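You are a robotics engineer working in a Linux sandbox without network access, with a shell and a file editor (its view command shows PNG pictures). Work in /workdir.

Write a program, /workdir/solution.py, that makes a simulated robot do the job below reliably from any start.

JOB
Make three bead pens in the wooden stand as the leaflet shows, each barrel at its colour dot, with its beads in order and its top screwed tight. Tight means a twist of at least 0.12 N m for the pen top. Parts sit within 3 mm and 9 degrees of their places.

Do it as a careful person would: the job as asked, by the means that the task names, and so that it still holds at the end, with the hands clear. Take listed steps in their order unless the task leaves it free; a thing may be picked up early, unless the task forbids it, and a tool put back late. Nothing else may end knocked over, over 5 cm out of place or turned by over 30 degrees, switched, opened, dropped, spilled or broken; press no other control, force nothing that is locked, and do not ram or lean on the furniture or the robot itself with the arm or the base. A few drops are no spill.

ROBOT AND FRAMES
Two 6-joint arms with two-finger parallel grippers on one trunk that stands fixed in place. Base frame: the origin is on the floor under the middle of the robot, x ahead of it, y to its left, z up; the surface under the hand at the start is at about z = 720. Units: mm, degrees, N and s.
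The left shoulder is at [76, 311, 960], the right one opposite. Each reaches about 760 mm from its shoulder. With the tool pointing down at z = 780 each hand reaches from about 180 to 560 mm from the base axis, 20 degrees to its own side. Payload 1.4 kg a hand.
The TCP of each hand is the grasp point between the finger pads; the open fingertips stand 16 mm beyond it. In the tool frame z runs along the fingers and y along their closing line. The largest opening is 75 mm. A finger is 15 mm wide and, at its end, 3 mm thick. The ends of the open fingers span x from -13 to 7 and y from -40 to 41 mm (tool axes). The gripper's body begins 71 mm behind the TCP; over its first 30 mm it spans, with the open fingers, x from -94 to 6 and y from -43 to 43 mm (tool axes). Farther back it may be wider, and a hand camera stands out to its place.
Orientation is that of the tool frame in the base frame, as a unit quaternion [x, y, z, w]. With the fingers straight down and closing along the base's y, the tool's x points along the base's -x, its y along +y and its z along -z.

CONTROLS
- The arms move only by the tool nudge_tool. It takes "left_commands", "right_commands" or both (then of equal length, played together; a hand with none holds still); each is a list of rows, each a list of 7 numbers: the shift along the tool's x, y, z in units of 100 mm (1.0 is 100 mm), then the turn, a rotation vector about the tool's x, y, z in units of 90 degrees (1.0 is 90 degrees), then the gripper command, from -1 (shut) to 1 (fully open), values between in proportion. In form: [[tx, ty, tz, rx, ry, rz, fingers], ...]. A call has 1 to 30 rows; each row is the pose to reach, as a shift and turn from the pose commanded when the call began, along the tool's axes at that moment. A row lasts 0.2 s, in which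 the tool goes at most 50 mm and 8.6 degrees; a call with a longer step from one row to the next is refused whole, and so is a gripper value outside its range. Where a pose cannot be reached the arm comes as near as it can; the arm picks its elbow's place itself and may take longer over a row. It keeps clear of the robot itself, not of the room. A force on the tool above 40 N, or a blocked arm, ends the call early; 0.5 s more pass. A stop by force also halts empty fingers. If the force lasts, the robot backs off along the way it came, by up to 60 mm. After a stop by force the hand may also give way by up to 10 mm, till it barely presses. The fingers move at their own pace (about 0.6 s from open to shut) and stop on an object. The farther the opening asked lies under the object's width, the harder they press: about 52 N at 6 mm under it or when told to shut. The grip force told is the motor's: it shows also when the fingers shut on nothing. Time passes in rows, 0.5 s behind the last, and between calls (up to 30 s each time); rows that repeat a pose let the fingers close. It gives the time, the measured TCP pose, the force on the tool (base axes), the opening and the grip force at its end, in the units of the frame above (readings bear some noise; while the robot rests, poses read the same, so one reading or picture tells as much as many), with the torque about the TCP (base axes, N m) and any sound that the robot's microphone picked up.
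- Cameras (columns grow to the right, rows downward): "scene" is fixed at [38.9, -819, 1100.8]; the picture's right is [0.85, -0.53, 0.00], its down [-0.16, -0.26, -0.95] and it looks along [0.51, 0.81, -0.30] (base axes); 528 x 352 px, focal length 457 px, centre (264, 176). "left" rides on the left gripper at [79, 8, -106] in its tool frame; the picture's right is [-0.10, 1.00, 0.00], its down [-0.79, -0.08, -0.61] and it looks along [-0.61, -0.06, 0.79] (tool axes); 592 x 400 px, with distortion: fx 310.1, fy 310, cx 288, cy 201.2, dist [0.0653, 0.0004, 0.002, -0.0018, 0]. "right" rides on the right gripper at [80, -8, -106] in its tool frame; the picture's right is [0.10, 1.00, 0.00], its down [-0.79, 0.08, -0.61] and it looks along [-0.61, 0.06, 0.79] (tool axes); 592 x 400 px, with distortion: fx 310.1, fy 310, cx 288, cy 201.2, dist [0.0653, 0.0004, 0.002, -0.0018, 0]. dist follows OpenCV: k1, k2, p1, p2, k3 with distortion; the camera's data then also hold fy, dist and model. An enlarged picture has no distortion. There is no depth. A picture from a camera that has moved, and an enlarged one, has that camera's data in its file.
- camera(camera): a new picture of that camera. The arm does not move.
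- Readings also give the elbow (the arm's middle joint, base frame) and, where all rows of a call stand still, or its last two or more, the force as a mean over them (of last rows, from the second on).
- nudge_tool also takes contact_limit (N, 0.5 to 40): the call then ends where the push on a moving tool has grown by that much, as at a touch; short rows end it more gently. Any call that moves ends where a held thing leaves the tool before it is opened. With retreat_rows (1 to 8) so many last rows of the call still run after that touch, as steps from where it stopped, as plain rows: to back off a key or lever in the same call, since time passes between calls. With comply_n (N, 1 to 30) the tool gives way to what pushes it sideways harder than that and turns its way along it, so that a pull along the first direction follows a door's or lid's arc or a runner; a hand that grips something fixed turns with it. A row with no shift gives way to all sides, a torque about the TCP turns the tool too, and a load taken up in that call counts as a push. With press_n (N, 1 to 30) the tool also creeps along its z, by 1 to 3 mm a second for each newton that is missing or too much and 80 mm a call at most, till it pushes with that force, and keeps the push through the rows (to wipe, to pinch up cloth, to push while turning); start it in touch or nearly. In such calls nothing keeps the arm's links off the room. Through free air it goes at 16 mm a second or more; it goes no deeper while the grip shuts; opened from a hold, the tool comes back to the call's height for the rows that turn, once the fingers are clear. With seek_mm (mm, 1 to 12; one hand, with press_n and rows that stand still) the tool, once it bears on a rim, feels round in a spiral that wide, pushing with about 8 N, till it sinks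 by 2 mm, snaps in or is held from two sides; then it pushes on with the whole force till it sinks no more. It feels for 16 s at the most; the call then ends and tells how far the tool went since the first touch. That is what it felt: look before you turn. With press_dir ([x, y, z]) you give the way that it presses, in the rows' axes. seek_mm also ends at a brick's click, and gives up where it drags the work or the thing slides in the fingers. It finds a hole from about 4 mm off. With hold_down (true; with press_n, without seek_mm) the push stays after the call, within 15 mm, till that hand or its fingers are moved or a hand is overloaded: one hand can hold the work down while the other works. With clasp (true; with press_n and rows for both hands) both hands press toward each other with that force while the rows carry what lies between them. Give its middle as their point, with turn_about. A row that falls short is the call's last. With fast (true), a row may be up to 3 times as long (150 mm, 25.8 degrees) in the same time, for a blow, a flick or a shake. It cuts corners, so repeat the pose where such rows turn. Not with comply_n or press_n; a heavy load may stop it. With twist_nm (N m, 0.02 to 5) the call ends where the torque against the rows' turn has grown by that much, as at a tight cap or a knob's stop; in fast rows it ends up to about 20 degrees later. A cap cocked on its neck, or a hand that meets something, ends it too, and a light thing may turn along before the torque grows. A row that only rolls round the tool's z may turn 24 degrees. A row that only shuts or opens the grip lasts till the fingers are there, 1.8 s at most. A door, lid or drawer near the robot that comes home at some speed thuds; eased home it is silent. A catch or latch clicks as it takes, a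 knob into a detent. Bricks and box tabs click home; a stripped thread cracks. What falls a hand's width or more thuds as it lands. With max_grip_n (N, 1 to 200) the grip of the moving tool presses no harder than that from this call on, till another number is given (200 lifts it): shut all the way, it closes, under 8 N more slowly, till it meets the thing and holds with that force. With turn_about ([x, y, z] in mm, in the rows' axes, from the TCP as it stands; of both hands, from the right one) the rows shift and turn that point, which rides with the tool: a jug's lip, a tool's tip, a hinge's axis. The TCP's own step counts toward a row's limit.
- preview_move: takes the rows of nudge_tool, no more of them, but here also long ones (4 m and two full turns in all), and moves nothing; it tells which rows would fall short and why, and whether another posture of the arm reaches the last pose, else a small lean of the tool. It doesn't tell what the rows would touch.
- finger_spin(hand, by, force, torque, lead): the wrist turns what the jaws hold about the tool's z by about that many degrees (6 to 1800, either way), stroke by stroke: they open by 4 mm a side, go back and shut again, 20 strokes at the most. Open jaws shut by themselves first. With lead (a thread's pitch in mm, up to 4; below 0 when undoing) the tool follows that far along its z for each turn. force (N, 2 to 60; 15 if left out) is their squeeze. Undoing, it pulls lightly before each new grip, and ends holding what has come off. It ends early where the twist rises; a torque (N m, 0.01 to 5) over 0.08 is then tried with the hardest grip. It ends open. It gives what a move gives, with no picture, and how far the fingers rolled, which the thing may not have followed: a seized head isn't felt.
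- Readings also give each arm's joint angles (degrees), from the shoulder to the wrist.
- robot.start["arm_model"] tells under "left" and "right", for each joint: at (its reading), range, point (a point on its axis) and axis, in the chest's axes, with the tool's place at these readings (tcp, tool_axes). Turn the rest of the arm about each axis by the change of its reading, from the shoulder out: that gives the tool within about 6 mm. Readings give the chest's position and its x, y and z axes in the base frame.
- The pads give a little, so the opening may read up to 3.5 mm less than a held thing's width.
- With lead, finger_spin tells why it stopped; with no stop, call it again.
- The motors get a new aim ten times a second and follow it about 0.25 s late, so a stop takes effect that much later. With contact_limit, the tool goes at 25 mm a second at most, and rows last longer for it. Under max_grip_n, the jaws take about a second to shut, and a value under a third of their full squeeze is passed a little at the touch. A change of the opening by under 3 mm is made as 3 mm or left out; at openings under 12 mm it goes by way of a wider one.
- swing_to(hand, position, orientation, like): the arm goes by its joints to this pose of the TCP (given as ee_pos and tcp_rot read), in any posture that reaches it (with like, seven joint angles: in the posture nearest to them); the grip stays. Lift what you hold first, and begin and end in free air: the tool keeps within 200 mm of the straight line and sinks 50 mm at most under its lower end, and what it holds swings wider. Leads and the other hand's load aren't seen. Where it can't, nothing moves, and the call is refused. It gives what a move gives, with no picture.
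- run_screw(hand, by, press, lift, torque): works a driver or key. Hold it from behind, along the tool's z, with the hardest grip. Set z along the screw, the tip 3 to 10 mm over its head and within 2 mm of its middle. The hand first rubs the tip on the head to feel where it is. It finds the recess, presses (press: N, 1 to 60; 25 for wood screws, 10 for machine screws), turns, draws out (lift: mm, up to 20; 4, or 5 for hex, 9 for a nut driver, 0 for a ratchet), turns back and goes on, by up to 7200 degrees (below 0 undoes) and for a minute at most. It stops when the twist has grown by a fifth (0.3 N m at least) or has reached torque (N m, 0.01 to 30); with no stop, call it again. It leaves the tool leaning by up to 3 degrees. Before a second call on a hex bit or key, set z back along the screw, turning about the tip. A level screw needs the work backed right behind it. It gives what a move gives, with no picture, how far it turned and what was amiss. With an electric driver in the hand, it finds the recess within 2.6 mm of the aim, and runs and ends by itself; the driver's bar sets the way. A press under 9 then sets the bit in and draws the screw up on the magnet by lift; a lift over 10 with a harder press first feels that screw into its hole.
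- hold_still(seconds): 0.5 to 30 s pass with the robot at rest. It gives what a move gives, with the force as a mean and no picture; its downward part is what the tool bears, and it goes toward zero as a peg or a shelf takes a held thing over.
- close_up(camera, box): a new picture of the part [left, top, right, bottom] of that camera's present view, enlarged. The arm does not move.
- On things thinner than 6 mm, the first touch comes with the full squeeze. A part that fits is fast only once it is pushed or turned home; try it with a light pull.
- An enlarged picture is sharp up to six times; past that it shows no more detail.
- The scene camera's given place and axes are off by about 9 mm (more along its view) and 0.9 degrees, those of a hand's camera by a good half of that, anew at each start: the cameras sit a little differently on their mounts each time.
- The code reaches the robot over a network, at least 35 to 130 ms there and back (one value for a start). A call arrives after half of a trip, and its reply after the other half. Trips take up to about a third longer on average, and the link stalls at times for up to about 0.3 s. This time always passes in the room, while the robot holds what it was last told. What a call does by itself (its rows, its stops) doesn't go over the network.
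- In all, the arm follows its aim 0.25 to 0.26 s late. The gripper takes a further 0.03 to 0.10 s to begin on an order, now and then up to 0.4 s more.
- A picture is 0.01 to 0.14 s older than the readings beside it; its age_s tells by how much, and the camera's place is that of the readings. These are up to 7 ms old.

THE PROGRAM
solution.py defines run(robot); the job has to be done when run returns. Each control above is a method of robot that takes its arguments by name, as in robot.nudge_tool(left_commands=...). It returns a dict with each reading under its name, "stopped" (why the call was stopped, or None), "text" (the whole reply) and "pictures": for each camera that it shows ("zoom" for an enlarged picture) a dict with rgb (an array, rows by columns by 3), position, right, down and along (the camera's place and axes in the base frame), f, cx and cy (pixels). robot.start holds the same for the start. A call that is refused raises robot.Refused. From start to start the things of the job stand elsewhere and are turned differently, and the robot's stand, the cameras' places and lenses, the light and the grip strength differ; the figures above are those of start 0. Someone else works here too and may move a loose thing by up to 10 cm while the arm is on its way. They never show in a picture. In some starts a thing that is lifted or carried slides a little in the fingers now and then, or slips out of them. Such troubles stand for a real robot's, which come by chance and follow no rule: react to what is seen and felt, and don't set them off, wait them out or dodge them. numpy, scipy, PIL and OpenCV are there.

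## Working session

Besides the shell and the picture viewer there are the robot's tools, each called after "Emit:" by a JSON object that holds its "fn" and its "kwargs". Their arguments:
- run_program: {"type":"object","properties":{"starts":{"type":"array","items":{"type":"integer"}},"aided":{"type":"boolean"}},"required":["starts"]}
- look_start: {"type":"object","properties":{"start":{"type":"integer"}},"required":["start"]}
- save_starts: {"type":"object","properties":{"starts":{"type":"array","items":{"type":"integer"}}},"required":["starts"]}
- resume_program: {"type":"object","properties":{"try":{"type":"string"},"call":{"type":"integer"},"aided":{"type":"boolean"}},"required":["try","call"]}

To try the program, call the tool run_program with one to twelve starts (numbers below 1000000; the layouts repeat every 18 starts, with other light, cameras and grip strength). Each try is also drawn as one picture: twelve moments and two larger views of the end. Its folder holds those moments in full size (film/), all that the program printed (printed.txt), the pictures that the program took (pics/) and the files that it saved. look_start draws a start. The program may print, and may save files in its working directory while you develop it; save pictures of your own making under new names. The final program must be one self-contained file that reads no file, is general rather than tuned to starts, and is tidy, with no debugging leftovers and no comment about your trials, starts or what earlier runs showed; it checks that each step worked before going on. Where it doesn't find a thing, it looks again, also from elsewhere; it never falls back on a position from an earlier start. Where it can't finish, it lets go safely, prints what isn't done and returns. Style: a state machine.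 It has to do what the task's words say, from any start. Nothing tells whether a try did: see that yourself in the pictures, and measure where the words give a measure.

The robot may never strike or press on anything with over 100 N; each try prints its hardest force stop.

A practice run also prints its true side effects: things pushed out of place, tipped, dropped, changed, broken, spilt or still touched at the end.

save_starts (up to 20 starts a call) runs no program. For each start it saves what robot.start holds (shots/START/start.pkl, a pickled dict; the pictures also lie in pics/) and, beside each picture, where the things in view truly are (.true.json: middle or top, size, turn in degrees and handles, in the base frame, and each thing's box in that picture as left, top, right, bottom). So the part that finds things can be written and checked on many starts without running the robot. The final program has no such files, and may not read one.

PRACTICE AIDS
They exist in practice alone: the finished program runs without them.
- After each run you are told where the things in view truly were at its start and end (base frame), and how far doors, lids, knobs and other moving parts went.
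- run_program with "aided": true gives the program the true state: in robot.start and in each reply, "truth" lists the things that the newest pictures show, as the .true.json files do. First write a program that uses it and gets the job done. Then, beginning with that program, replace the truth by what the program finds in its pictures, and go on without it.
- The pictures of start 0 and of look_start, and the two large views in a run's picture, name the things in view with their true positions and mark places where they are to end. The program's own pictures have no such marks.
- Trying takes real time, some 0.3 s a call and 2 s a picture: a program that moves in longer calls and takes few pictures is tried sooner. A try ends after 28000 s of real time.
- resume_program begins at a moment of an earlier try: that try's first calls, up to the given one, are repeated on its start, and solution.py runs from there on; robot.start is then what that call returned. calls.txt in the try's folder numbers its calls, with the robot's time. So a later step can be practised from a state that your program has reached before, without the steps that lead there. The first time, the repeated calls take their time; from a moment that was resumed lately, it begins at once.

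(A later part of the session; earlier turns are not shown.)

```bash
cd /workdir; cat src/70_work.py
```

```text
# ---------------------------------------------------------------- the steps of the work

@dataclass
class Held:
    """A part in a hand, with its middle (a barrel: its foot) and its axis in the tool's frame."""
    arm: Arm
    part: Part
    centre: np.ndarray
    axis: np.ndarray
    width: float
    last_tilt: float
    last_yaw: float

    @property
    def lost(self):
        return self.arm.width < self.width - 4

    @property
    def upright_tilt(self):
        """The tool's tilt at which the part stands upright."""
        return np.degrees(np.arctan2(-self.axis[0], -self.axis[2]))


class Worker(Scout):
    """Takes parts and builds the pens."""

    def __init__(self, robot):
        super().__init__(robot)
        self.held = self.watcher = None

    # ---- taking a bead or a top

    def reach_for(self, part, grip):
        """Opens the hand over a part and looks at it from there."""
        grip.arm.opening = jaws_for(part.shape)
        self.travel(grip.arm, grip.p + 45 * UP, grip.yaw, grip.tilt)
        return grip.arm.look(3.5, at=part.centre)

    def straddle(self, part, grip):
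        """Sets the open fingers down on both sides of a part; gives its middle in the tool's frame."""
        arm = grip.arm
        goal = pinch_poses(self.room, part, np.array([grip.yaw]), np.array([grip.tilt]))[0][0]
        wanted = grip.rot.T @ (part.centre - goal)
        corner = HEEL - [TIP_WIDTH * (grip.tilt < 0), 0, 0]
        arm.go((goal + 20 * UP, grip.yaw, grip.tilt), pace=12)
        for _ in range(4):
            landing = goal + grip.rot @ corner
            arm.hover(landing - 2.5 * UP, grip.rot, corner, 8, 1.2)
            arm.touch_down(corner, landing[2])
            centre = part.centre + np.clip(arm.locate(corner)[2] - landing[2] - 0.5, -7, 3) * UP
            view = arm.look(4, at=centre)
            patch = Patch(view, centre, detail=6.0)
            shift, score, _ = fit_outline(patch, centre, part.shape, 5, part.axis)
            dbg('low', part.kind, score, shift, centre[2] - part.centre[2])
            if score < 0.35:
                break
            p, rot = arm.pose()
            point = rot.T @ (meeting(view.planes(patch.pixel(shift)), centre, (5, 5, 0.6)) - p)
            miss = rot @ (point - wanted) * [1, 1, 0]
            dbg('  miss', turn(UP, -grip.yaw) @ miss)
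            if -2.5 < miss @ level(grip.yaw) < (1.5 if part.shape is FLAT else 2.5) and np.linalg.norm(miss) < 3.5:
                return point * [1, 0, 1]
            goal = goal + miss
            arm.dip(-7, corner)
        arm.shift(45 * UP)
        raise Trouble("the %s part did not come between the fingers" % part.kind)

    def take(self, part, grip):
        arm = grip.arm
        centre = self.straddle(part, grip)
        arm.grip(0, max_grip_n=22)
        held = Held(arm, part, centre, arm.pose()[1].T @ part.axis, arm.width, grip.last_tilt, grip.last_yaw)
        dbg('grip', arm.width, arm.squeeze)
        if abs(arm.width - part.shape.width + 1) > 3.5:
            self.let_go(arm, part.shape)
            raise Trouble("the fingers did not close on the %s part" % part.kind)
        self.held = held
        self.room.parts.remove(part)
        arm.shift(10 * UP, pace=4)
        arm.shift(35 * UP)
        self.check_hold()

    def check_hold(self):
        if self.held.lost:
            raise Trouble("the %s part slipped out" % self.held.part.kind)

    def let_go(self, arm, shape):
        arm.grip(jaws_for(shape))
        arm.shift(12 * UP, pace=5)
        arm.shift(35 * UP)

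    def set_down(self, pen):
        """Puts the held bead or top on a free spot of the mat; gives where its middle should be."""
        held, arm, shape = self.held, self.held.arm, self.held.part.shape
        (spot, yaw), tilt = free_spot(self.room, held, pen), held.last_tilt
        rot = attitude(yaw, tilt)
        skin = np.vstack([held.centre + shape.hull() @ frame(held.axis).T, finger_points(arm.width)])
        lowest = held.centre + rot.T @ UP * ((skin - held.centre) @ rot[2]).min()
        dbg('set down', spot, yaw, tilt, rot @ held.axis, lowest - held.centre)
        self.travel(arm, spot + 40 * UP - rot @ lowest, yaw, tilt, load=[np.r_[held.centre, 9]])
        self.check_hold()
        arm.go((spot + 12 * UP - rot @ lowest, yaw, tilt), pace=8)
        arm.touch_down(lowest, spot[2])
        centre = arm.locate(held.centre) * [1, 1, 0] + (spot[2] + shape.height / 2) * UP
        dbg('  down', arm.locate(lowest) - spot, arm.force, arm.width)
        self.held = None
        self.let_go(arm, shape)
        return centre

    # ---- barrels

    def take_barrel(self, barrel, grip):
        arm = grip.arm
        arm.opening = 32
        self.travel(arm, grip.p + 15 * UP - 40 * level(grip.yaw), grip.yaw, grip.tilt)
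        seen = barrel_near(arm.look(3, at=barrel.mark.at - 10 * UP), barrel.kind, barrel.mark.at, 6)
        if not seen:
            self.room.barrels.remove(barrel)
            raise Trouble("the %s barrel is not where it was" % barrel.kind)
        self.calibration.add(seen, barrel.mark, 0.3)
        self.calibration.solve(2)
        goal = barrel.mark.at - BARREL_GRIP * UP
        arm.go((goal, grip.yaw, grip.tilt), pace=8)
        arm.settle(goal, grip.rot, across=1.0, along=2.0)
        arm.grip(0, max_grip_n=200)
        dbg('barrel', barrel.kind, arm.side, grip.yaw, grip.tilt, arm.pose()[0] - goal, arm.width, arm.squeeze)
        if not 6 < arm.width < 11:
            arm.grip(32)
            arm.shift(15 * UP - 40 * level(grip.yaw))
            raise Trouble("the fingers did not close on the %s barrel" % barrel.kind)
        p, rot = arm.pose()
        foot = barrel.mark.at - (BARREL_LENGTH - COLLAR) * UP
        self.held = Held(arm, barrel, rot.T @ (foot - p), rot.T @ UP, arm.width, grip.last_tilt, grip.last_yaw)
        self.room.barrels.remove(barrel)
        arm.shift(50 * UP, pace=6)
        self.check_hold()

    def measure_barrel(self, pen):
        """Finds where the held barrel is, as against its socket, and how it leans."""
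        held, arm, mouth = self.held, self.held.arm, pen.socket.at
        p, rot = arm.pose()
        axis = rot @ held.axis
        end = p + rot @ held.centre + NIB * axis
        views = arm.look(2, at=end + 10 * UP), self.room.other(arm).look(3, at=end - 8 * UP)
        own, side = seen = [barrel_near(view, pen.colour, end, 16, axis, np.arange(-20, 21.0)) for view in views]
        patch = Patch(views[1], mouth, (26, 26))
        place, depth = hole_in(patch, mouth, SOCKET_RADIUS, 12)
        dbg('  foot', place, depth, [s and round(s.score, 2) for s in seen])
        if not all(seen) or depth < 0.4:
            raise Trouble("the %s barrel is not to be seen over its socket" % pen.colour)
        end = meeting(views[0].planes(own.pixel)[:1] + moved(views[1].planes(side.pixel), mouth - patch.room(place)), end)
        axis = unit(meeting([(unit(np.cross(one.view.ray(one.pixel), one.axis)), 0 * UP) for one in seen], axis))
        dbg('  in hand', rot.T @ (end - NIB * axis - p) - held.centre, axis * 57, 'off', end - NIB * axis - mouth)
        held.centre, held.axis = rot.T @ (end - NIB * axis - p), rot.T @ axis
        return Seen("socket", views[1], patch.pixel(place), mouth, depth)

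    def seat(self, pen):
        """Lets the held barrel down into its socket."""
        held, arm, mouth, yaw = self.held, self.held.arm, pen.socket.at, self.held.last_yaw
        rot = attitude(yaw, held.upright_tilt)
        load = [np.r_[held.centre + length * held.axis, 5] for length in range(5, 140, 10)]
        self.travel(arm, mouth + 25 * UP - rot @ held.centre, yaw, held.upright_tilt, load=load)
        self.check_hold()
        self.watch(arm, mouth + 20 * UP, yaw, pen)
        for _ in range(3):
            for _ in range(2):
                socket = self.measure_barrel(pen)
                arm.hover(mouth, attitude(yaw, held.upright_tilt), held.centre, 6, 1.0)
                self.check_hold()
            sunk = arm.sink(arm.locate(held.centre)[2] - mouth[2] + 26, held.centre, patience=2)
            depth = mouth[2] - arm.locate(held.centre)[2]
            dbg(' sunk', sunk, depth, arm.force)
            self.check_hold()
            if depth > NIB + 2:
                break
            arm.dip(-depth - 16, held.centre)
        else:
            raise Trouble("the %s barrel does not go into its socket" % pen.colour)
        arm.grip(16)
        arm.grip(30)
        self.held = None
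        arm.shift(-35 * level(yaw))
        self.calibration.add(socket, pen.socket, 0.4)
        self.calibration.solve(2)

    # ---- threading

    def watch(self, arm, target, yaw, pen):
        """Brings the other hand's camera to look across an arm's heading at a point of a pen."""
        self.watcher = self.room.other(arm)
        if not self.face(self.watcher, target, yaw + 105 * arm.sign, 48, 250, ignore=[pen], sway=(36, 18, 70)):
            raise Trouble("no place to watch the %s pen from" % pen.colour)

    def rod_planes(self, pen, view, tip, bottom):
        """The planes in which a view shows a rod's tip, with the held part's bottom at a height above it."""
        ray = unit(tip - view.at)
        covered = max(7 * -ray[2] / np.hypot(*ray[:2]) + 1.5 - bottom, 0)
        bare = pen.tip[2] - pen.filled(pen.layers)[2]
        planes, reach = [], 8
        if bare - covered < 10:
            shape = KINDS[pen.beads[-1]][0]
            centre = tip - (bare + shape.height / 2) * UP
            patch = Patch(view, centre, (22, 22), 5.0)
            shift, score, _ = fit_outline(patch, centre, shape, 8)
            dbg('  bead below', score, shift)
            if score > 0.3:
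                planes, reach, tip = view.planes(patch.pixel(shift))[:1], 2, tip + patch.room(shift) - centre
        if bare - covered > 3.5:
            seen = rod_near(view, tip - covered * UP, min(bare - covered - 1, 22), reach, end=not covered)
            if seen:
                planes = view.planes(seen.pixel)[:1 if covered else 2]
        if not planes:
            raise Trouble("the rod of the %s pen is not to be seen" % pen.colour)
        return planes

    def finger_offset(self, arm, view, point):
        """By how much the other hand's camera sees an arm's fingers off their readings, and the patch round them."""
        patch = Patch(view, point, (30, 30), 6.0)
        shift, score, outline = finger_near(patch, *arm.pose(), arm.width, 10)
        if score < 0.3:
            raise Trouble("the %s fingers are not to be seen" % arm.side)
        patch.hide(outline)
        return patch.room(shift) - point, patch

    def measure(self, pen, tip):
        """Finds the held part in its hand; gives the rod's tip for the watching arm and for the holding one."""
        held, arm, shape = self.held, self.held.arm, self.held.part.shape
        p, rot = arm.pose()
        centre, axis = p + rot @ held.centre, rot @ held.axis
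        own, side = arm.look(3.5, at=tip), self.room.other(arm).look(4.2, at=tip - 2 * UP)
        patch = Patch(own, centre, detail=6.0)
        shift, score, _ = fit_outline(patch, centre, shape, 5, axis)
        planes = own.planes(patch.pixel(shift)) if score > 0.35 else []
        centre = meeting(planes + [(rot[:, 1], centre)], centre, (1.5, 1.5, 2.5))
        offset, patch = self.finger_offset(arm, side, centre)
        shift, share, _ = fit_outline(patch, centre + offset, shape, 3, axis)
        planes += moved(side.planes(patch.pixel(patch.flat(centre + offset) + shift)), -offset)
        both = meeting(planes, centre)
        agree = max(abs(normal @ (both - at)) for normal, at in planes)
        if share > 0.2 and agree < 0.6:
            centre = both
        old = held.centre
        held.centre = rot.T @ (centre - p)
        bottom = centre[2] + offset[2] - shape.height / 2 - tip[2]
        planes = self.rod_planes(pen, side, tip, bottom)
        planes += moved(self.rod_planes(pen, own, tip - offset, bottom)[:1], offset)
        tip = meeting(planes, tip)
        dbg('  measure own %.2f' % score, offset, 'arc %.2f' % share, shift, 'agree %.2f' % agree, 'hold', held.centre - old, 'tip', tip - pen.tip, 'rel', centre + offset - tip - shape.height / 2 * UP)
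        return tip, tip - offset

    def line_up(self, pen, rot, tip, search):
        """Brings the held part's bore over a rod's tip; gives that tip as measure does."""
        held, arm = self.held, self.held.arm
        for attempt in range(4):
            tip, target = self.measure(pen, tip)
            goal = target + search + (held.part.shape.height / 2 - 0.5) * UP
            out = arm.locate(held.centre) - goal
            miss = np.linalg.norm(out + out[2] * arm.arc(held.centre))
            if 1.5 < out[2] < 8 and miss < 0.5 + 0.25 * attempt:
                break
            ok = arm.hover(goal, rot, held.centre, 5, 0.45, 1.5)
            dbg('  hover', ok, 'was %.1f' % miss)
            self.check_hold()
        return tip, target

    def thread(self, pen):
        """Puts the held bead or top on a pen's rod."""
        held, arm, shape = self.held, self.held.arm, self.held.part.shape
        half, depth = shape.height / 2, 5.5 if shape is CAP else 8.0
        tilt = held.upright_tilt
        yaw = threading_yaws(self.room, arm, pen, [tilt])[tilt][0]
        rot, tip = attitude(yaw, tilt), pen.tip
        self.travel(arm, tip + (half + 28) * UP - rot @ held.centre, yaw, tilt, load=[np.r_[held.centre, 9]])
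        self.check_hold()
        arm.go((tip + (half + 11) * UP - rot @ held.centre, yaw, tilt), pace=5)
        self.watch(arm, tip, yaw, pen)
        for search in ((0, 0), (0, 0), (1.3, 0), (-1.3, 0), (0, 1), (0, -1)):
            tip, target = self.line_up(pen, rot, tip, turn(UP, yaw) @ np.r_[search, 0])
            ok = arm.sink(arm.locate(held.centre)[2] - half - target[2] + depth, held.centre)
            dbg(' sunk', ok, arm.force)
            self.check_hold()
            tip, target = self.measure(pen, tip)
            miss = target + half * UP - arm.locate(held.centre)
            if np.hypot(*miss[:2]) < 3 and miss[2] > 0.55 * depth:
                break
            arm.dip(-miss[2] - 11, held.centre)
        else:
            raise Trouble("the %s part does not go on the %s pen" % (held.part.kind, pen.colour))
        arm.grip(jaws_for(shape) + 2)
        self.held = None
        arm.shift(30 * UP - 15 * level(yaw))

    def shows_next(self, pen, view):
        """Whether a view shows the part that a pen was to get next in its place."""
        if not pen.seated:
            return barrel_near(view, pen.colour, pen.neck, 8) is not None
        kind = LEAFLET[pen.colour][pen.layers]
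        shape = KINDS[kind][0]
        centre = pen.crown if shape is CAP else pen.filled(pen.layers) + shape.height / 2 * UP
        patch = Patch(view, centre, (22, 22), 5.0)
        shift, score, _ = fit_outline(patch, centre, shape, 6)
        gap = colour_gap(body_colour(patch, shift, 0.4 * shape.width), KINDS[kind][1])
        rod = rod_near(view, centre + (shape.height / 2 - 3) * UP, shape.height - 4, 6, end=False)
        dbg('check', kind, score, shift, 'gap', gap, 'rod', rod and rod.score)
        return score > 0.28 and gap < 0.7

    # ---- screwing

    def hold_barrel(self, pen, stance):
        """Grips a pen's barrel between the stand and its first bead."""
        arm, rot = stance.holder, attitude(stance.yaw, HOLD_TILT)
        arm.opening = 30
        back = 6 * UP - 24 * level(stance.yaw)
        self.travel(arm, pen.waist + back - rot @ HOLD_POINT, stance.yaw, HOLD_TILT)
        self.watch(arm, pen.waist + 15 * UP, stance.yaw, pen)
        own, side = arm.look(3, at=pen.neck - 10 * UP), stance.turner.look(3, at=pen.waist + back / 2 + 10 * UP)
        necks = [barrel_near(view, pen.colour, pen.neck, 8) for view in (own, side)]
        if not all(necks):
            raise Trouble("the %s barrel is not to be seen" % pen.colour)
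        offset, _ = self.finger_offset(arm, side, arm.locate(HOLD_POINT))
        planes = own.planes(necks[0].pixel) + moved(side.planes(necks[1].pixel), -offset)
        waist = meeting(planes, pen.neck) + pen.waist - pen.neck
        arm.go((waist + 4 * UP - rot @ HOLD_POINT, stance.yaw, HOLD_TILT), pace=5)
        ok = arm.settle(waist, rot, HOLD_POINT, across=0.8, along=1.2)
        arm.grip(0, max_grip_n=200)
        dbg('holder', offset, 'waist', waist - pen.waist, ok, arm.locate(HOLD_POINT) - waist, arm.width, arm.squeeze, arm.force)
        if not 6 < arm.width < 11:
            raise Trouble("the fingers did not close on the %s barrel" % pen.colour)

    def find_top(self, pen, stance):
        """Where the top's middle is, by the bead under it as seen from both ends of the turning hand's stroke."""
        arm, planes = stance.turner, []
        shape = KINDS[pen.beads[-1]][0]
        bead, above = pen.filled(4) - shape.height / 2 * UP, pen.crown + 22 * UP
        arm.opening = TURN_OPENING
        self.travel(arm, above - attitude(stance.last, stance.tilt) @ stance.point, stance.last, stance.tilt, hands_gap=5)
        for yaw in (stance.last, stance.first):
            arm.pivot(above, stance.point, yaw, stance.tilt)
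            view = arm.look(3.5, at=bead)
            patch = Patch(view, bead, (22, 22), 5.0)
            shift, score, _ = fit_outline(patch, bead, shape, 9)
            dbg('  top', score, shift)
            if score < 0.35:
                raise Trouble("the top of the %s pen is not to be seen" % pen.colour)
            planes += view.planes(patch.pixel(shift))
        return meeting(planes, bead, (8, 8, 1.5)) + pen.crown - bead

    def stroke(self, stance, centre, bias, opening):
        """Turns the hand round a top and back; gives the twist and the fingers' opening at the far end."""
        arm = stance.turner
        arm.settle(centre, attitude(stance.first, stance.tilt), stance.point, across=2.0, along=1.8, tries=6)
        arm.pivot(centre, stance.point, stance.last, stance.tilt, opening=opening, max_grip_n=200)
        twist, width = arm.twist(centre), arm.width
        dbg('stroke', arm.locate(stance.point) - centre, width, arm.squeeze, 'M', twist, arm.force, [l[:80] for l in arm.reply['text'].split('\n') if not l.startswith(('left','right','chest','time'))])
        STATE(arm)
        arm.pivot(centre + bias, stance.point, stance.first, stance.tilt, opening=TURN_OPENING)
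        bias += 0.5 * np.clip(centre - arm.locate(stance.point), -3, 3)
        return twist, width

    def tighten(self, pen, stance):
        """Turns a top stroke by stroke, until it has long taken more than the twist asked for."""
        arm, bias, sweep = stance.turner, np.zeros(3), stance.first - stance.last
        centre = self.find_top(pen, stance)
        arm.hover(centre, attitude(stance.first, stance.tilt), stance.point, 0, 1.2, 1.5)
        twists, firm = [self.stroke(stance, centre, bias, TURN_OPENING)[0] for _ in range(2)], 0
        for _ in range(int(MOST_TURN / sweep)):
            twist, width = self.stroke(stance, centre, bias, 0)
            if abs(width - CAP.width + 1) > 2:
                raise Trouble("the fingers did not close on the top of the %s pen" % pen.colour)
            if twist - np.mean(twists[:2]) > TIGHT:
                firm += 1
            if firm >= max(3, 230 / sweep):
                pen.tight = True
                return
        raise Trouble("the top of the %s pen does not get tight" % pen.colour)

    def leave_pen(self, stance):
        """Takes both hands off a pen."""
        stance.turner.grip(TURN_OPENING)
        stance.turner.shift(40 * UP)
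        self.park(stance.turner)
        stance.holder.grip(24)
        stance.holder.shift(6 * UP - 30 * level(stance.yaw), pace=6)
        self.park(stance.holder)
```

```bash
cd /workdir; cat src/80_job.py src/60_survey.py
```

```text
# ---------------------------------------------------------------- the job, as a state machine

MOST_SETBACKS = 7


class Job(Worker):
    """Each state is a method that returns the next state; any trouble leads to the state recover."""

    def __init__(self, robot):
        super().__init__(robot)
        self.faults = (Trouble, robot.Refused)
        self.pen = self.kind = self.part = self.stance = None
        self.last_seen = None
        self.setbacks = 0
        self.given_up = []

    def run(self):
        state = self.look_round
        while state:
            try:
                dbg('STATE', state.__name__, self.pen and self.pen.colour, self.kind, max(arm.reply['time_s'] for arm in self.arms))
                HOOK(self, state)
                state = state()
            except self.faults as trouble:
                print("Trouble:", trouble)
                dbg('TROUBLE', trouble)
                self.setbacks += 1
                state = self.recover if self.setbacks < MOST_SETBACKS + 3 else self.finish

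    def look_round(self):
        self.survey()
        return self.choose

    def choose(self):
        """Goes by the leaflet: the barrels, the beads layer by layer, the tops, and then the screwing."""
        pens = [pen for pen in self.room.pens if not pen.tight and pen not in self.given_up]
        if not pens:
            return self.finish
        self.pen = min(pens, key=lambda pen: pen.seated + pen.layers)
        self.kind = ("barrel", *LEAFLET[self.pen.colour], None)[self.pen.seated + self.pen.layers]
        self.setbacks, self.last_seen = 0, self.pen.socket.at
        return self.locate

    def locate(self):
        if self.kind is None:
            return self.screw
        if self.kind == "barrel":
            return self.fetch_barrel
        if not self.listed(self.kind):
            self.look_everywhere(self.kind)
        return self.fetch

    def look_again(self):
        """Finds out what has become of a bead or top that is no longer where it was listed."""
        self.look_near(self.kind, self.last_seen)
        return self.locate

    def fetch_barrel(self):
        self.part = next((barrel for barrel in self.room.barrels if barrel.kind == self.pen.colour), None)
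        grip = self.part and barrel_grip(self.room, self.part, self.pen)
        if not grip:
            raise Trouble("the %s barrel cannot be taken" % self.pen.colour)
        self.park(self.room.other(grip.arm))
        self.take_barrel(self.part, grip)
        return self.place

    def fetch(self):
        """Takes the handiest part of the kind that is due; one that lies badly is first moved."""
        plans = [(plan_grip(self.room, part, self.pen), part) for part in self.listed(self.kind)]
        grip, self.part = min(plans, key=lambda plan: plan[0].cost if plan[0] else np.inf)
        self.last_seen = self.part.centre
        for again in (False, True):
            if grip is None:
                raise Trouble("the %s part is out of reach" % self.kind)
            dbg('grip', self.kind, grip.direct, grip.arm.side, self.part.centre, grip.yaw, grip.tilt, grip.last_tilt, grip.cost)
            self.park(self.room.other(grip.arm))
            self.confirm(self.part, self.reach_for(self.part, grip))
            if again or self.part.suits(grip.yaw):
                break
            grip = plan_grip(self.room, self.part, self.pen)
        self.take(self.part, grip)
        return self.place if grip.direct else self.move

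    def move(self):
        self.last_seen = self.set_down(self.pen)
        self.setbacks += 1
        return self.look_again if self.setbacks < MOST_SETBACKS else self.recover

    def place(self):
        self.last_seen = self.pen.socket.at
        if self.kind == "barrel":
            self.seat(self.pen)
        else:
            self.thread(self.pen)
        return self.check

    def check(self):
        """Looks whether the part has come to its place, with either hand's camera and then from elsewhere."""
        pen = self.pen
        middle = pen.filled(pen.layers) if pen.seated else pen.neck
        for arm, swing in [(self.watcher, None)] + [(arm, -40) for arm in self.arms]:
            if swing is not None:
                self.park(self.room.other(arm))
                if not self.face(arm, middle, self.azimuth(arm, middle) + swing * arm.sign, 45, 220, ignore=[pen]):
                    continue
            if self.shows_next(pen, arm.look(3.5, at=middle)):
                pen.layers += pen.seated
                pen.seated = True
                return self.choose
        raise Trouble("the %s part is not on the %s pen" % (self.kind, pen.colour))

    def screw(self):
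        choices = stances(self.room, self.pen)
        if not choices:
            raise Trouble("the hands cannot both reach the %s pen" % self.pen.colour)
        self.stance = choices[min(self.setbacks // 2, len(choices) - 1)]
        dbg('stance', self.stance.holder.side, self.stance.yaw, self.stance.tilt, self.stance.first, self.stance.last)
        self.park(self.stance.turner)
        self.hold_barrel(self.pen, self.stance)
        self.tighten(self.pen, self.stance)
        self.leave_pen(self.stance)
        self.stance = None
        return self.choose

    def recover(self):
        """Frees the hands, and tries the step again or gives its pen up."""
        if self.stance:
            stance, self.stance = self.stance, None
            self.leave_pen(stance)
        if self.held:
            self.held.arm.shift(25 * UP, pace=5)
            if self.held.lost:
                self.last_seen, self.held = self.held.arm.pose()[0], None
            elif self.kind == "barrel":
                return self.place
            else:
                return self.move
        if self.pen is None:
            return self.look_round
        if self.setbacks >= MOST_SETBACKS:
            self.given_up.append(self.pen)
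            return self.choose
        if self.kind not in KINDS:
            return self.locate
        self.room.parts = [part for part in self.room.parts if part is not self.part]
        return self.look_again

    def finish(self):
        for arm in self.arms:
            try:
                self.park(arm)
            except self.faults:
                print("The %s hand could not be taken home." % arm.side)
        done = [pen.colour for pen in self.room.pens if pen.tight]
        for colour in LEAFLET:
            if colour not in done:
                print("Not done: the %s pen." % colour)


def run(robot):
    Job(robot).run()

# ---------------------------------------------------------------- looking round

# Where the cameras look: a point of the board's left half, the hand's swing and tilt, and the distance.
STATIONS = ((-155, 330, 0, 0, 280), (10, 320, -15, 15, 260), (0, 90, 15, 20, 270), (-150, 100, 25, 0, 280),
            (-15, 0, -15, 35, 240))
FAR_STATIONS = ((110, 40, -40, 15, 260), (140, 230, 0, 20, 280), (80, 450, 0, 15, 280), (-110, 520, 10, 0, 280),
                (-170, 230, -30, 0, 230), (-90, 20, -40, 0, 230))


class Scout:
    """Moves the cameras about, and keeps the room and the calibration up with what they show."""

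    def __init__(self, robot):
        self.arms = [Arm(robot, side) for side in ("left", "right")]
        self.room = Room(self.arms)
        self.calibration = Calibration(self.arms)
        self.tips = []
        self.views, self.visited = [], []

    # ---- moving

    def travel(self, arm, p, yaw, tilt, **care):
        for _ in range(2):
            if arm.follow(self.room.way_to(arm, p, yaw, tilt, **care)):
                return
        raise Trouble("the %s arm did not get through" % arm.side)

    def park(self, arm):
        home = np.array([255.0, 410.0 * arm.sign, 960.0])
        if np.linalg.norm(arm.pose()[0] - home) > 25:
            self.travel(arm, home, 20.0 * arm.sign, 5.0)

    def face(self, arm, target, yaw, tilt, distance, **wishes):
        """Brings an arm's camera to bear on a target; tells whether it could."""
        for pose in itertools.islice(self.room.viewpoints(arm, target, yaw, tilt, distance, **wishes), 3):
            try:
                self.travel(arm, *pose)
                return True
            except Trouble:
                continue
        return False

    def azimuth(self, arm, point):
        return heading(point - arm.chain.base)

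    # ---- the first survey

    def measure_fingers(self, arm):
        """Notes where the open fingertips show, until they have been seen well twice."""
        if sum(seen.view.arm is arm for seen in self.tips) < 4:
            view = arm.look(2.4, at=arm.locate(HEEL))
            pair = [fingertip(view, side, arm.width) for side in (-1, 1)]
            if all(pair):
                self.tips += pair

    def find_stand(self):
        """Sets the board's rough place from the first sockets that a wide picture shows."""
        views, found = [], []
        for x, y, tilt in ((290, 200, 8), (350, 150, 20), (240, 150, 0), (380, 300, 20)):
            for arm in self.arms:
                arm.opening = FULL_OPENING
                at = np.array([x, y * arm.sign, 960.0])
                self.travel(arm, at, -20.0 * arm.sign, tilt)
                views.append(arm.look())
                arm.white = mat_colour([view for view in views if view.arm is arm])
                self.measure_fingers(arm)
                found += sockets(views[-1])
            if len(found) >= 2:
                break
        else:
            raise Trouble("the stand is not to be seen")
        offsets = {colour + " socket": (1 - k) * SOCKET_PITCH for k, colour in enumerate(LEAFLET)}
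        self.room.origin = np.median([seen.anchor * [1, 1, 0] - [0, offsets[seen.kind], 0] for seen in found], 0)
        return views

    def sweep(self, arm, stations):
        """Pictures of an arm's half of the board, in postures like those of its work."""
        views = []
        self.park(self.room.other(arm))
        for x, y, swing, tilt, distance in stations:
            target = self.room.on_board([x, y * arm.sign, STAND_TOP_Z + 5])
            if self.face(arm, target, self.azimuth(arm, target) + swing * arm.sign, tilt, distance):
                views += [arm.look()] + [arm.look(2.4, centre=np.array([column, 0])) for column in (172, 412)]
                self.measure_fingers(arm)
        return views

    def survey(self):
        views = self.find_stand()
        for arm in self.arms:
            views += self.sweep(arm, STATIONS)
            arm.white = mat_colour([view for view in views if view.arm is arm and view.f < 400])
        self.calibrate(views)
        self.list_barrels(views)
        self.views, self.visited = views, [part.centre for part in self.room.parts]
        for kind in KINDS:
            self.follow_leads(kind)

    def calibrate(self, views):
        """Calibrates on the things that are one of a kind, then on all sockets and upright beads."""
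        seen = [one for view in views for one in sockets(view) + upright_beads(view)]
        single = [one for one in seen if sum(one.kind in layers for layers in LEAFLET.values()) < 2]
        for chosen, apart, leeway in ((single, np.inf, 2.0), (seen, 7.0, 0.3)):
            self.calibration = Calibration(self.arms)
            for one in self.tips:
                self.calibration.add(one, noise=0.12)
            groups = self.group(chosen, apart)
            marks = [self.mark(group, leeway) for group in groups]
            self.room.pens = []
            for colour in LEAFLET:
                own = [mark for mark, group in zip(marks, groups) if group[0].kind == colour + " socket"]
                if not own:
                    raise Trouble("the %s dot is not to be seen" % colour)
                self.room.pens.append(Pen(colour, own[0]))
            row = sorted((pen.socket for pen in self.room.pens), key=lambda mark: mark.at[1])
            self.calibration.spans = [(a, b, SOCKET_PITCH) for a, b in zip(row, row[1:])]
            self.calibration.solve(12)
            self.room.align()
            for view in views:
                view.place()
        self.room.parts = []
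        for mark, group in zip(marks, groups):
            kind = group[0].kind
            if len(group) > 1 and self.missing(kind) > 0:
                self.room.parts.append(Part(kind, mark, KINDS[kind][0].mouth, UP))

    def resting(self, seen):
        """Where the anchor of something seen is, given that it rests on the mat or on the table."""
        at = seen.view.on_level(seen.pixel, seen.anchor[2])
        if seen.kind in KINDS and self.room.off_mat(at) > 3:
            return seen.view.on_level(seen.pixel, seen.anchor[2] - MAT_Z + TABLE_Z)
        return at

    def group(self, seen, apart):
        """Sorts sightings into groups that show the same thing, the best seen first."""
        groups = []
        for one in sorted(seen, key=lambda one: -one.score):
            for group in groups:
                if group[0].kind == one.kind and np.linalg.norm(self.resting(group[0]) - self.resting(one)) < apart:
                    group.append(one)
                    break
            else:
                groups.append([one])
        return sorted(groups, key=lambda group: -sum(one.score for one in group))

    def mark(self, group, leeway):
        """A new mark for a group of sightings, which go into the calibration."""
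        at = np.median([self.resting(one) for one in group], 0)
        at[2] = self.resting(group[0])[2]
        mark = Mark(at, 4.0 if group[0].kind in KINDS and abs(self.room.off_mat(at) - 3) < 4 else leeway)
        for one in group:
            self.calibration.add(one, mark, 0.3 + 0.3 / one.view.scale(at))
        return mark

    def list_barrels(self, views):
        neck = self.room.on_board(RACK + (BARREL_LENGTH - COLLAR) * UP)
        seen = [one for view in views if view.shows(neck, -60) for one in barrels_near(view, neck)]
        self.room.barrels = []
        for colour in LEAFLET:
            for group in self.group([one for one in seen if one.kind == colour + " barrel"], 7.0)[:1]:
                self.room.barrels.append(Part(colour, self.mark(group, 1.5), axis=UP))
        self.calibration.solve(2)

    # ---- finding beads and tops

    def listed(self, kind):
        return [part for part in self.room.parts if part.kind == kind]

    def missing(self, kind):
        """How many parts of a kind the pens still need beyond those that are listed."""
        return sum(LEAFLET[pen.colour][pen.layers:].count(kind) for pen in self.room.pens) - len(self.listed(kind))

    def nearer_arm(self, point):
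        return self.arms[int(point[1] < 0)]

    def follow_leads(self, kind):
        """Studies the likeliest new places that the latest views show, until no part of a kind is missing."""
        if self.missing(kind) <= 0:
            return
        seen, rest = [], KINDS[kind][0].height / 2
        for view in self.views:
            view.place()
            places = view.on_level(view.project(likely_places(view, kind)), MAT_Z + rest)
            seen += filter(None, (part_near(view, kind, at, 6) for at in places[self.room.gaps(places) > 0]))
        places = [np.median([self.resting(one) for one in group], 0) for group in self.group(seen, 7.0)]
        fresh = (at for at in places if all(np.linalg.norm(at - old) > 10 for old in self.visited))
        for at in itertools.islice(fresh, self.missing(kind) + 3):
            if self.missing(kind) > 0:
                self.study(kind, at)

    def study(self, kind, at):
        """Looks closely at a place and lists the part that lies there, with the way it lies."""
        arm, shape, sightings, looks = self.nearer_arm(at), KINDS[kind][0], [], 0
        self.visited.append(at)
        self.park(self.room.other(arm))
        for swing in (0, 55, -55, 100, -100):
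            if looks - len(sightings) == 2 or len(sightings) == 3:
                break
            if not self.face(arm, at, self.azimuth(arm, at) + swing, 5, 200, sway=(30, 25, 60)):
                continue
            view, looks = arm.look(4, at=at), looks + 1
            for bead in upright_beads(view):
                if bead.score > 0.5 and np.linalg.norm(self.resting(bead) - at) < 14:
                    dbg('study upright', kind, bead.kind, bead.score)
                    return self.enter([bead], KINDS[bead.kind][0].mouth, UP)
            seen = part_near(view, kind, view.on_level(view.project(at), MAT_Z + shape.height / 2), 9)
            dbg('study', kind, at, seen and seen.score)
            if seen:
                sightings.append(seen)
                at = self.resting(seen)
        if sightings:
            axis, score = resting_axis(sightings, shape)
            if score > (0.5 if shape is CAP and len(sightings) > 1 else 0.58):
                self.enter(sightings, 0.0, axis)

    def enter(self, sightings, rise, axis):
        """Lists a part in place of any other that was thought to be there."""
        part = Part(sightings[0].kind, self.mark(sightings, 0.7), rise, axis, heading(axis))
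        self.calibration.solve(2)
        self.room.parts = [old for old in self.room.parts if np.linalg.norm(old.centre - part.centre) > 9] + [part]

    def surroundings(self, at):
        """Wide pictures of the table round a point."""
        arm, views = self.nearer_arm(at), []
        self.park(self.room.other(arm))
        for swing in (-25, 25):
            if self.face(arm, at, self.azimuth(arm, at) + swing, 0, 300):
                views.append(arm.look())
        return views

    def search(self, kind, views):
        self.views, self.visited = views, [part.centre for part in self.room.parts]
        self.follow_leads(kind)

    def look_near(self, kind, last_seen):
        """Looks for a missing part at and round the place where it was last seen."""
        at = last_seen * [1, 1, 0] + (self.room.floor(last_seen) + 7) * UP
        if self.room.gaps(at) > 0:
            self.study(kind, at)
        if self.missing(kind) > 0:
            self.search(kind, self.surroundings(at))

    def look_everywhere(self, kind):
        """Looks ever farther afield until a part of this kind is listed."""
        for stations, arm in itertools.product((STATIONS, FAR_STATIONS), self.arms):
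            self.search(kind, self.sweep(arm, stations))
            if self.listed(kind):
                return
        raise Trouble("no %s part is to be found" % kind)

    def confirm(self, part, view):
        """Checks in a close view that a part still lies as listed, and refines its place."""
        beads = [bead for bead in upright_beads(view) if bead.kind == part.kind] if part.rise else []
        seen = min(beads, key=lambda bead: np.linalg.norm(bead.anchor - part.mark.at), default=None)
        if seen is None or np.linalg.norm(self.resting(seen) - part.mark.at) > 10:
            seen = part_near(view, part.kind, part.centre, 6)
            dbg('confirm by outline', part.kind, seen and seen.score)
            if seen is None:
                raise Trouble("the %s part is not where it was" % part.kind)
            seen.pixel = view.project(seen.anchor + part.rise * UP)
        at = view.on_level(seen.pixel, part.mark.at[2])
        dbg('confirm', part.kind, seen.score, at - part.mark.at)
        if np.linalg.norm(at - part.mark.at) > 4:
            part.mark = Mark(at, part.mark.leeway)
        self.calibration.add(seen, part.mark, 0.2)
        self.calibration.solve(2)
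        view.place()
        part.facing = fit_outline(Patch(view, part.centre), part.centre, part.shape, 2.0, part.axis)[2]
```

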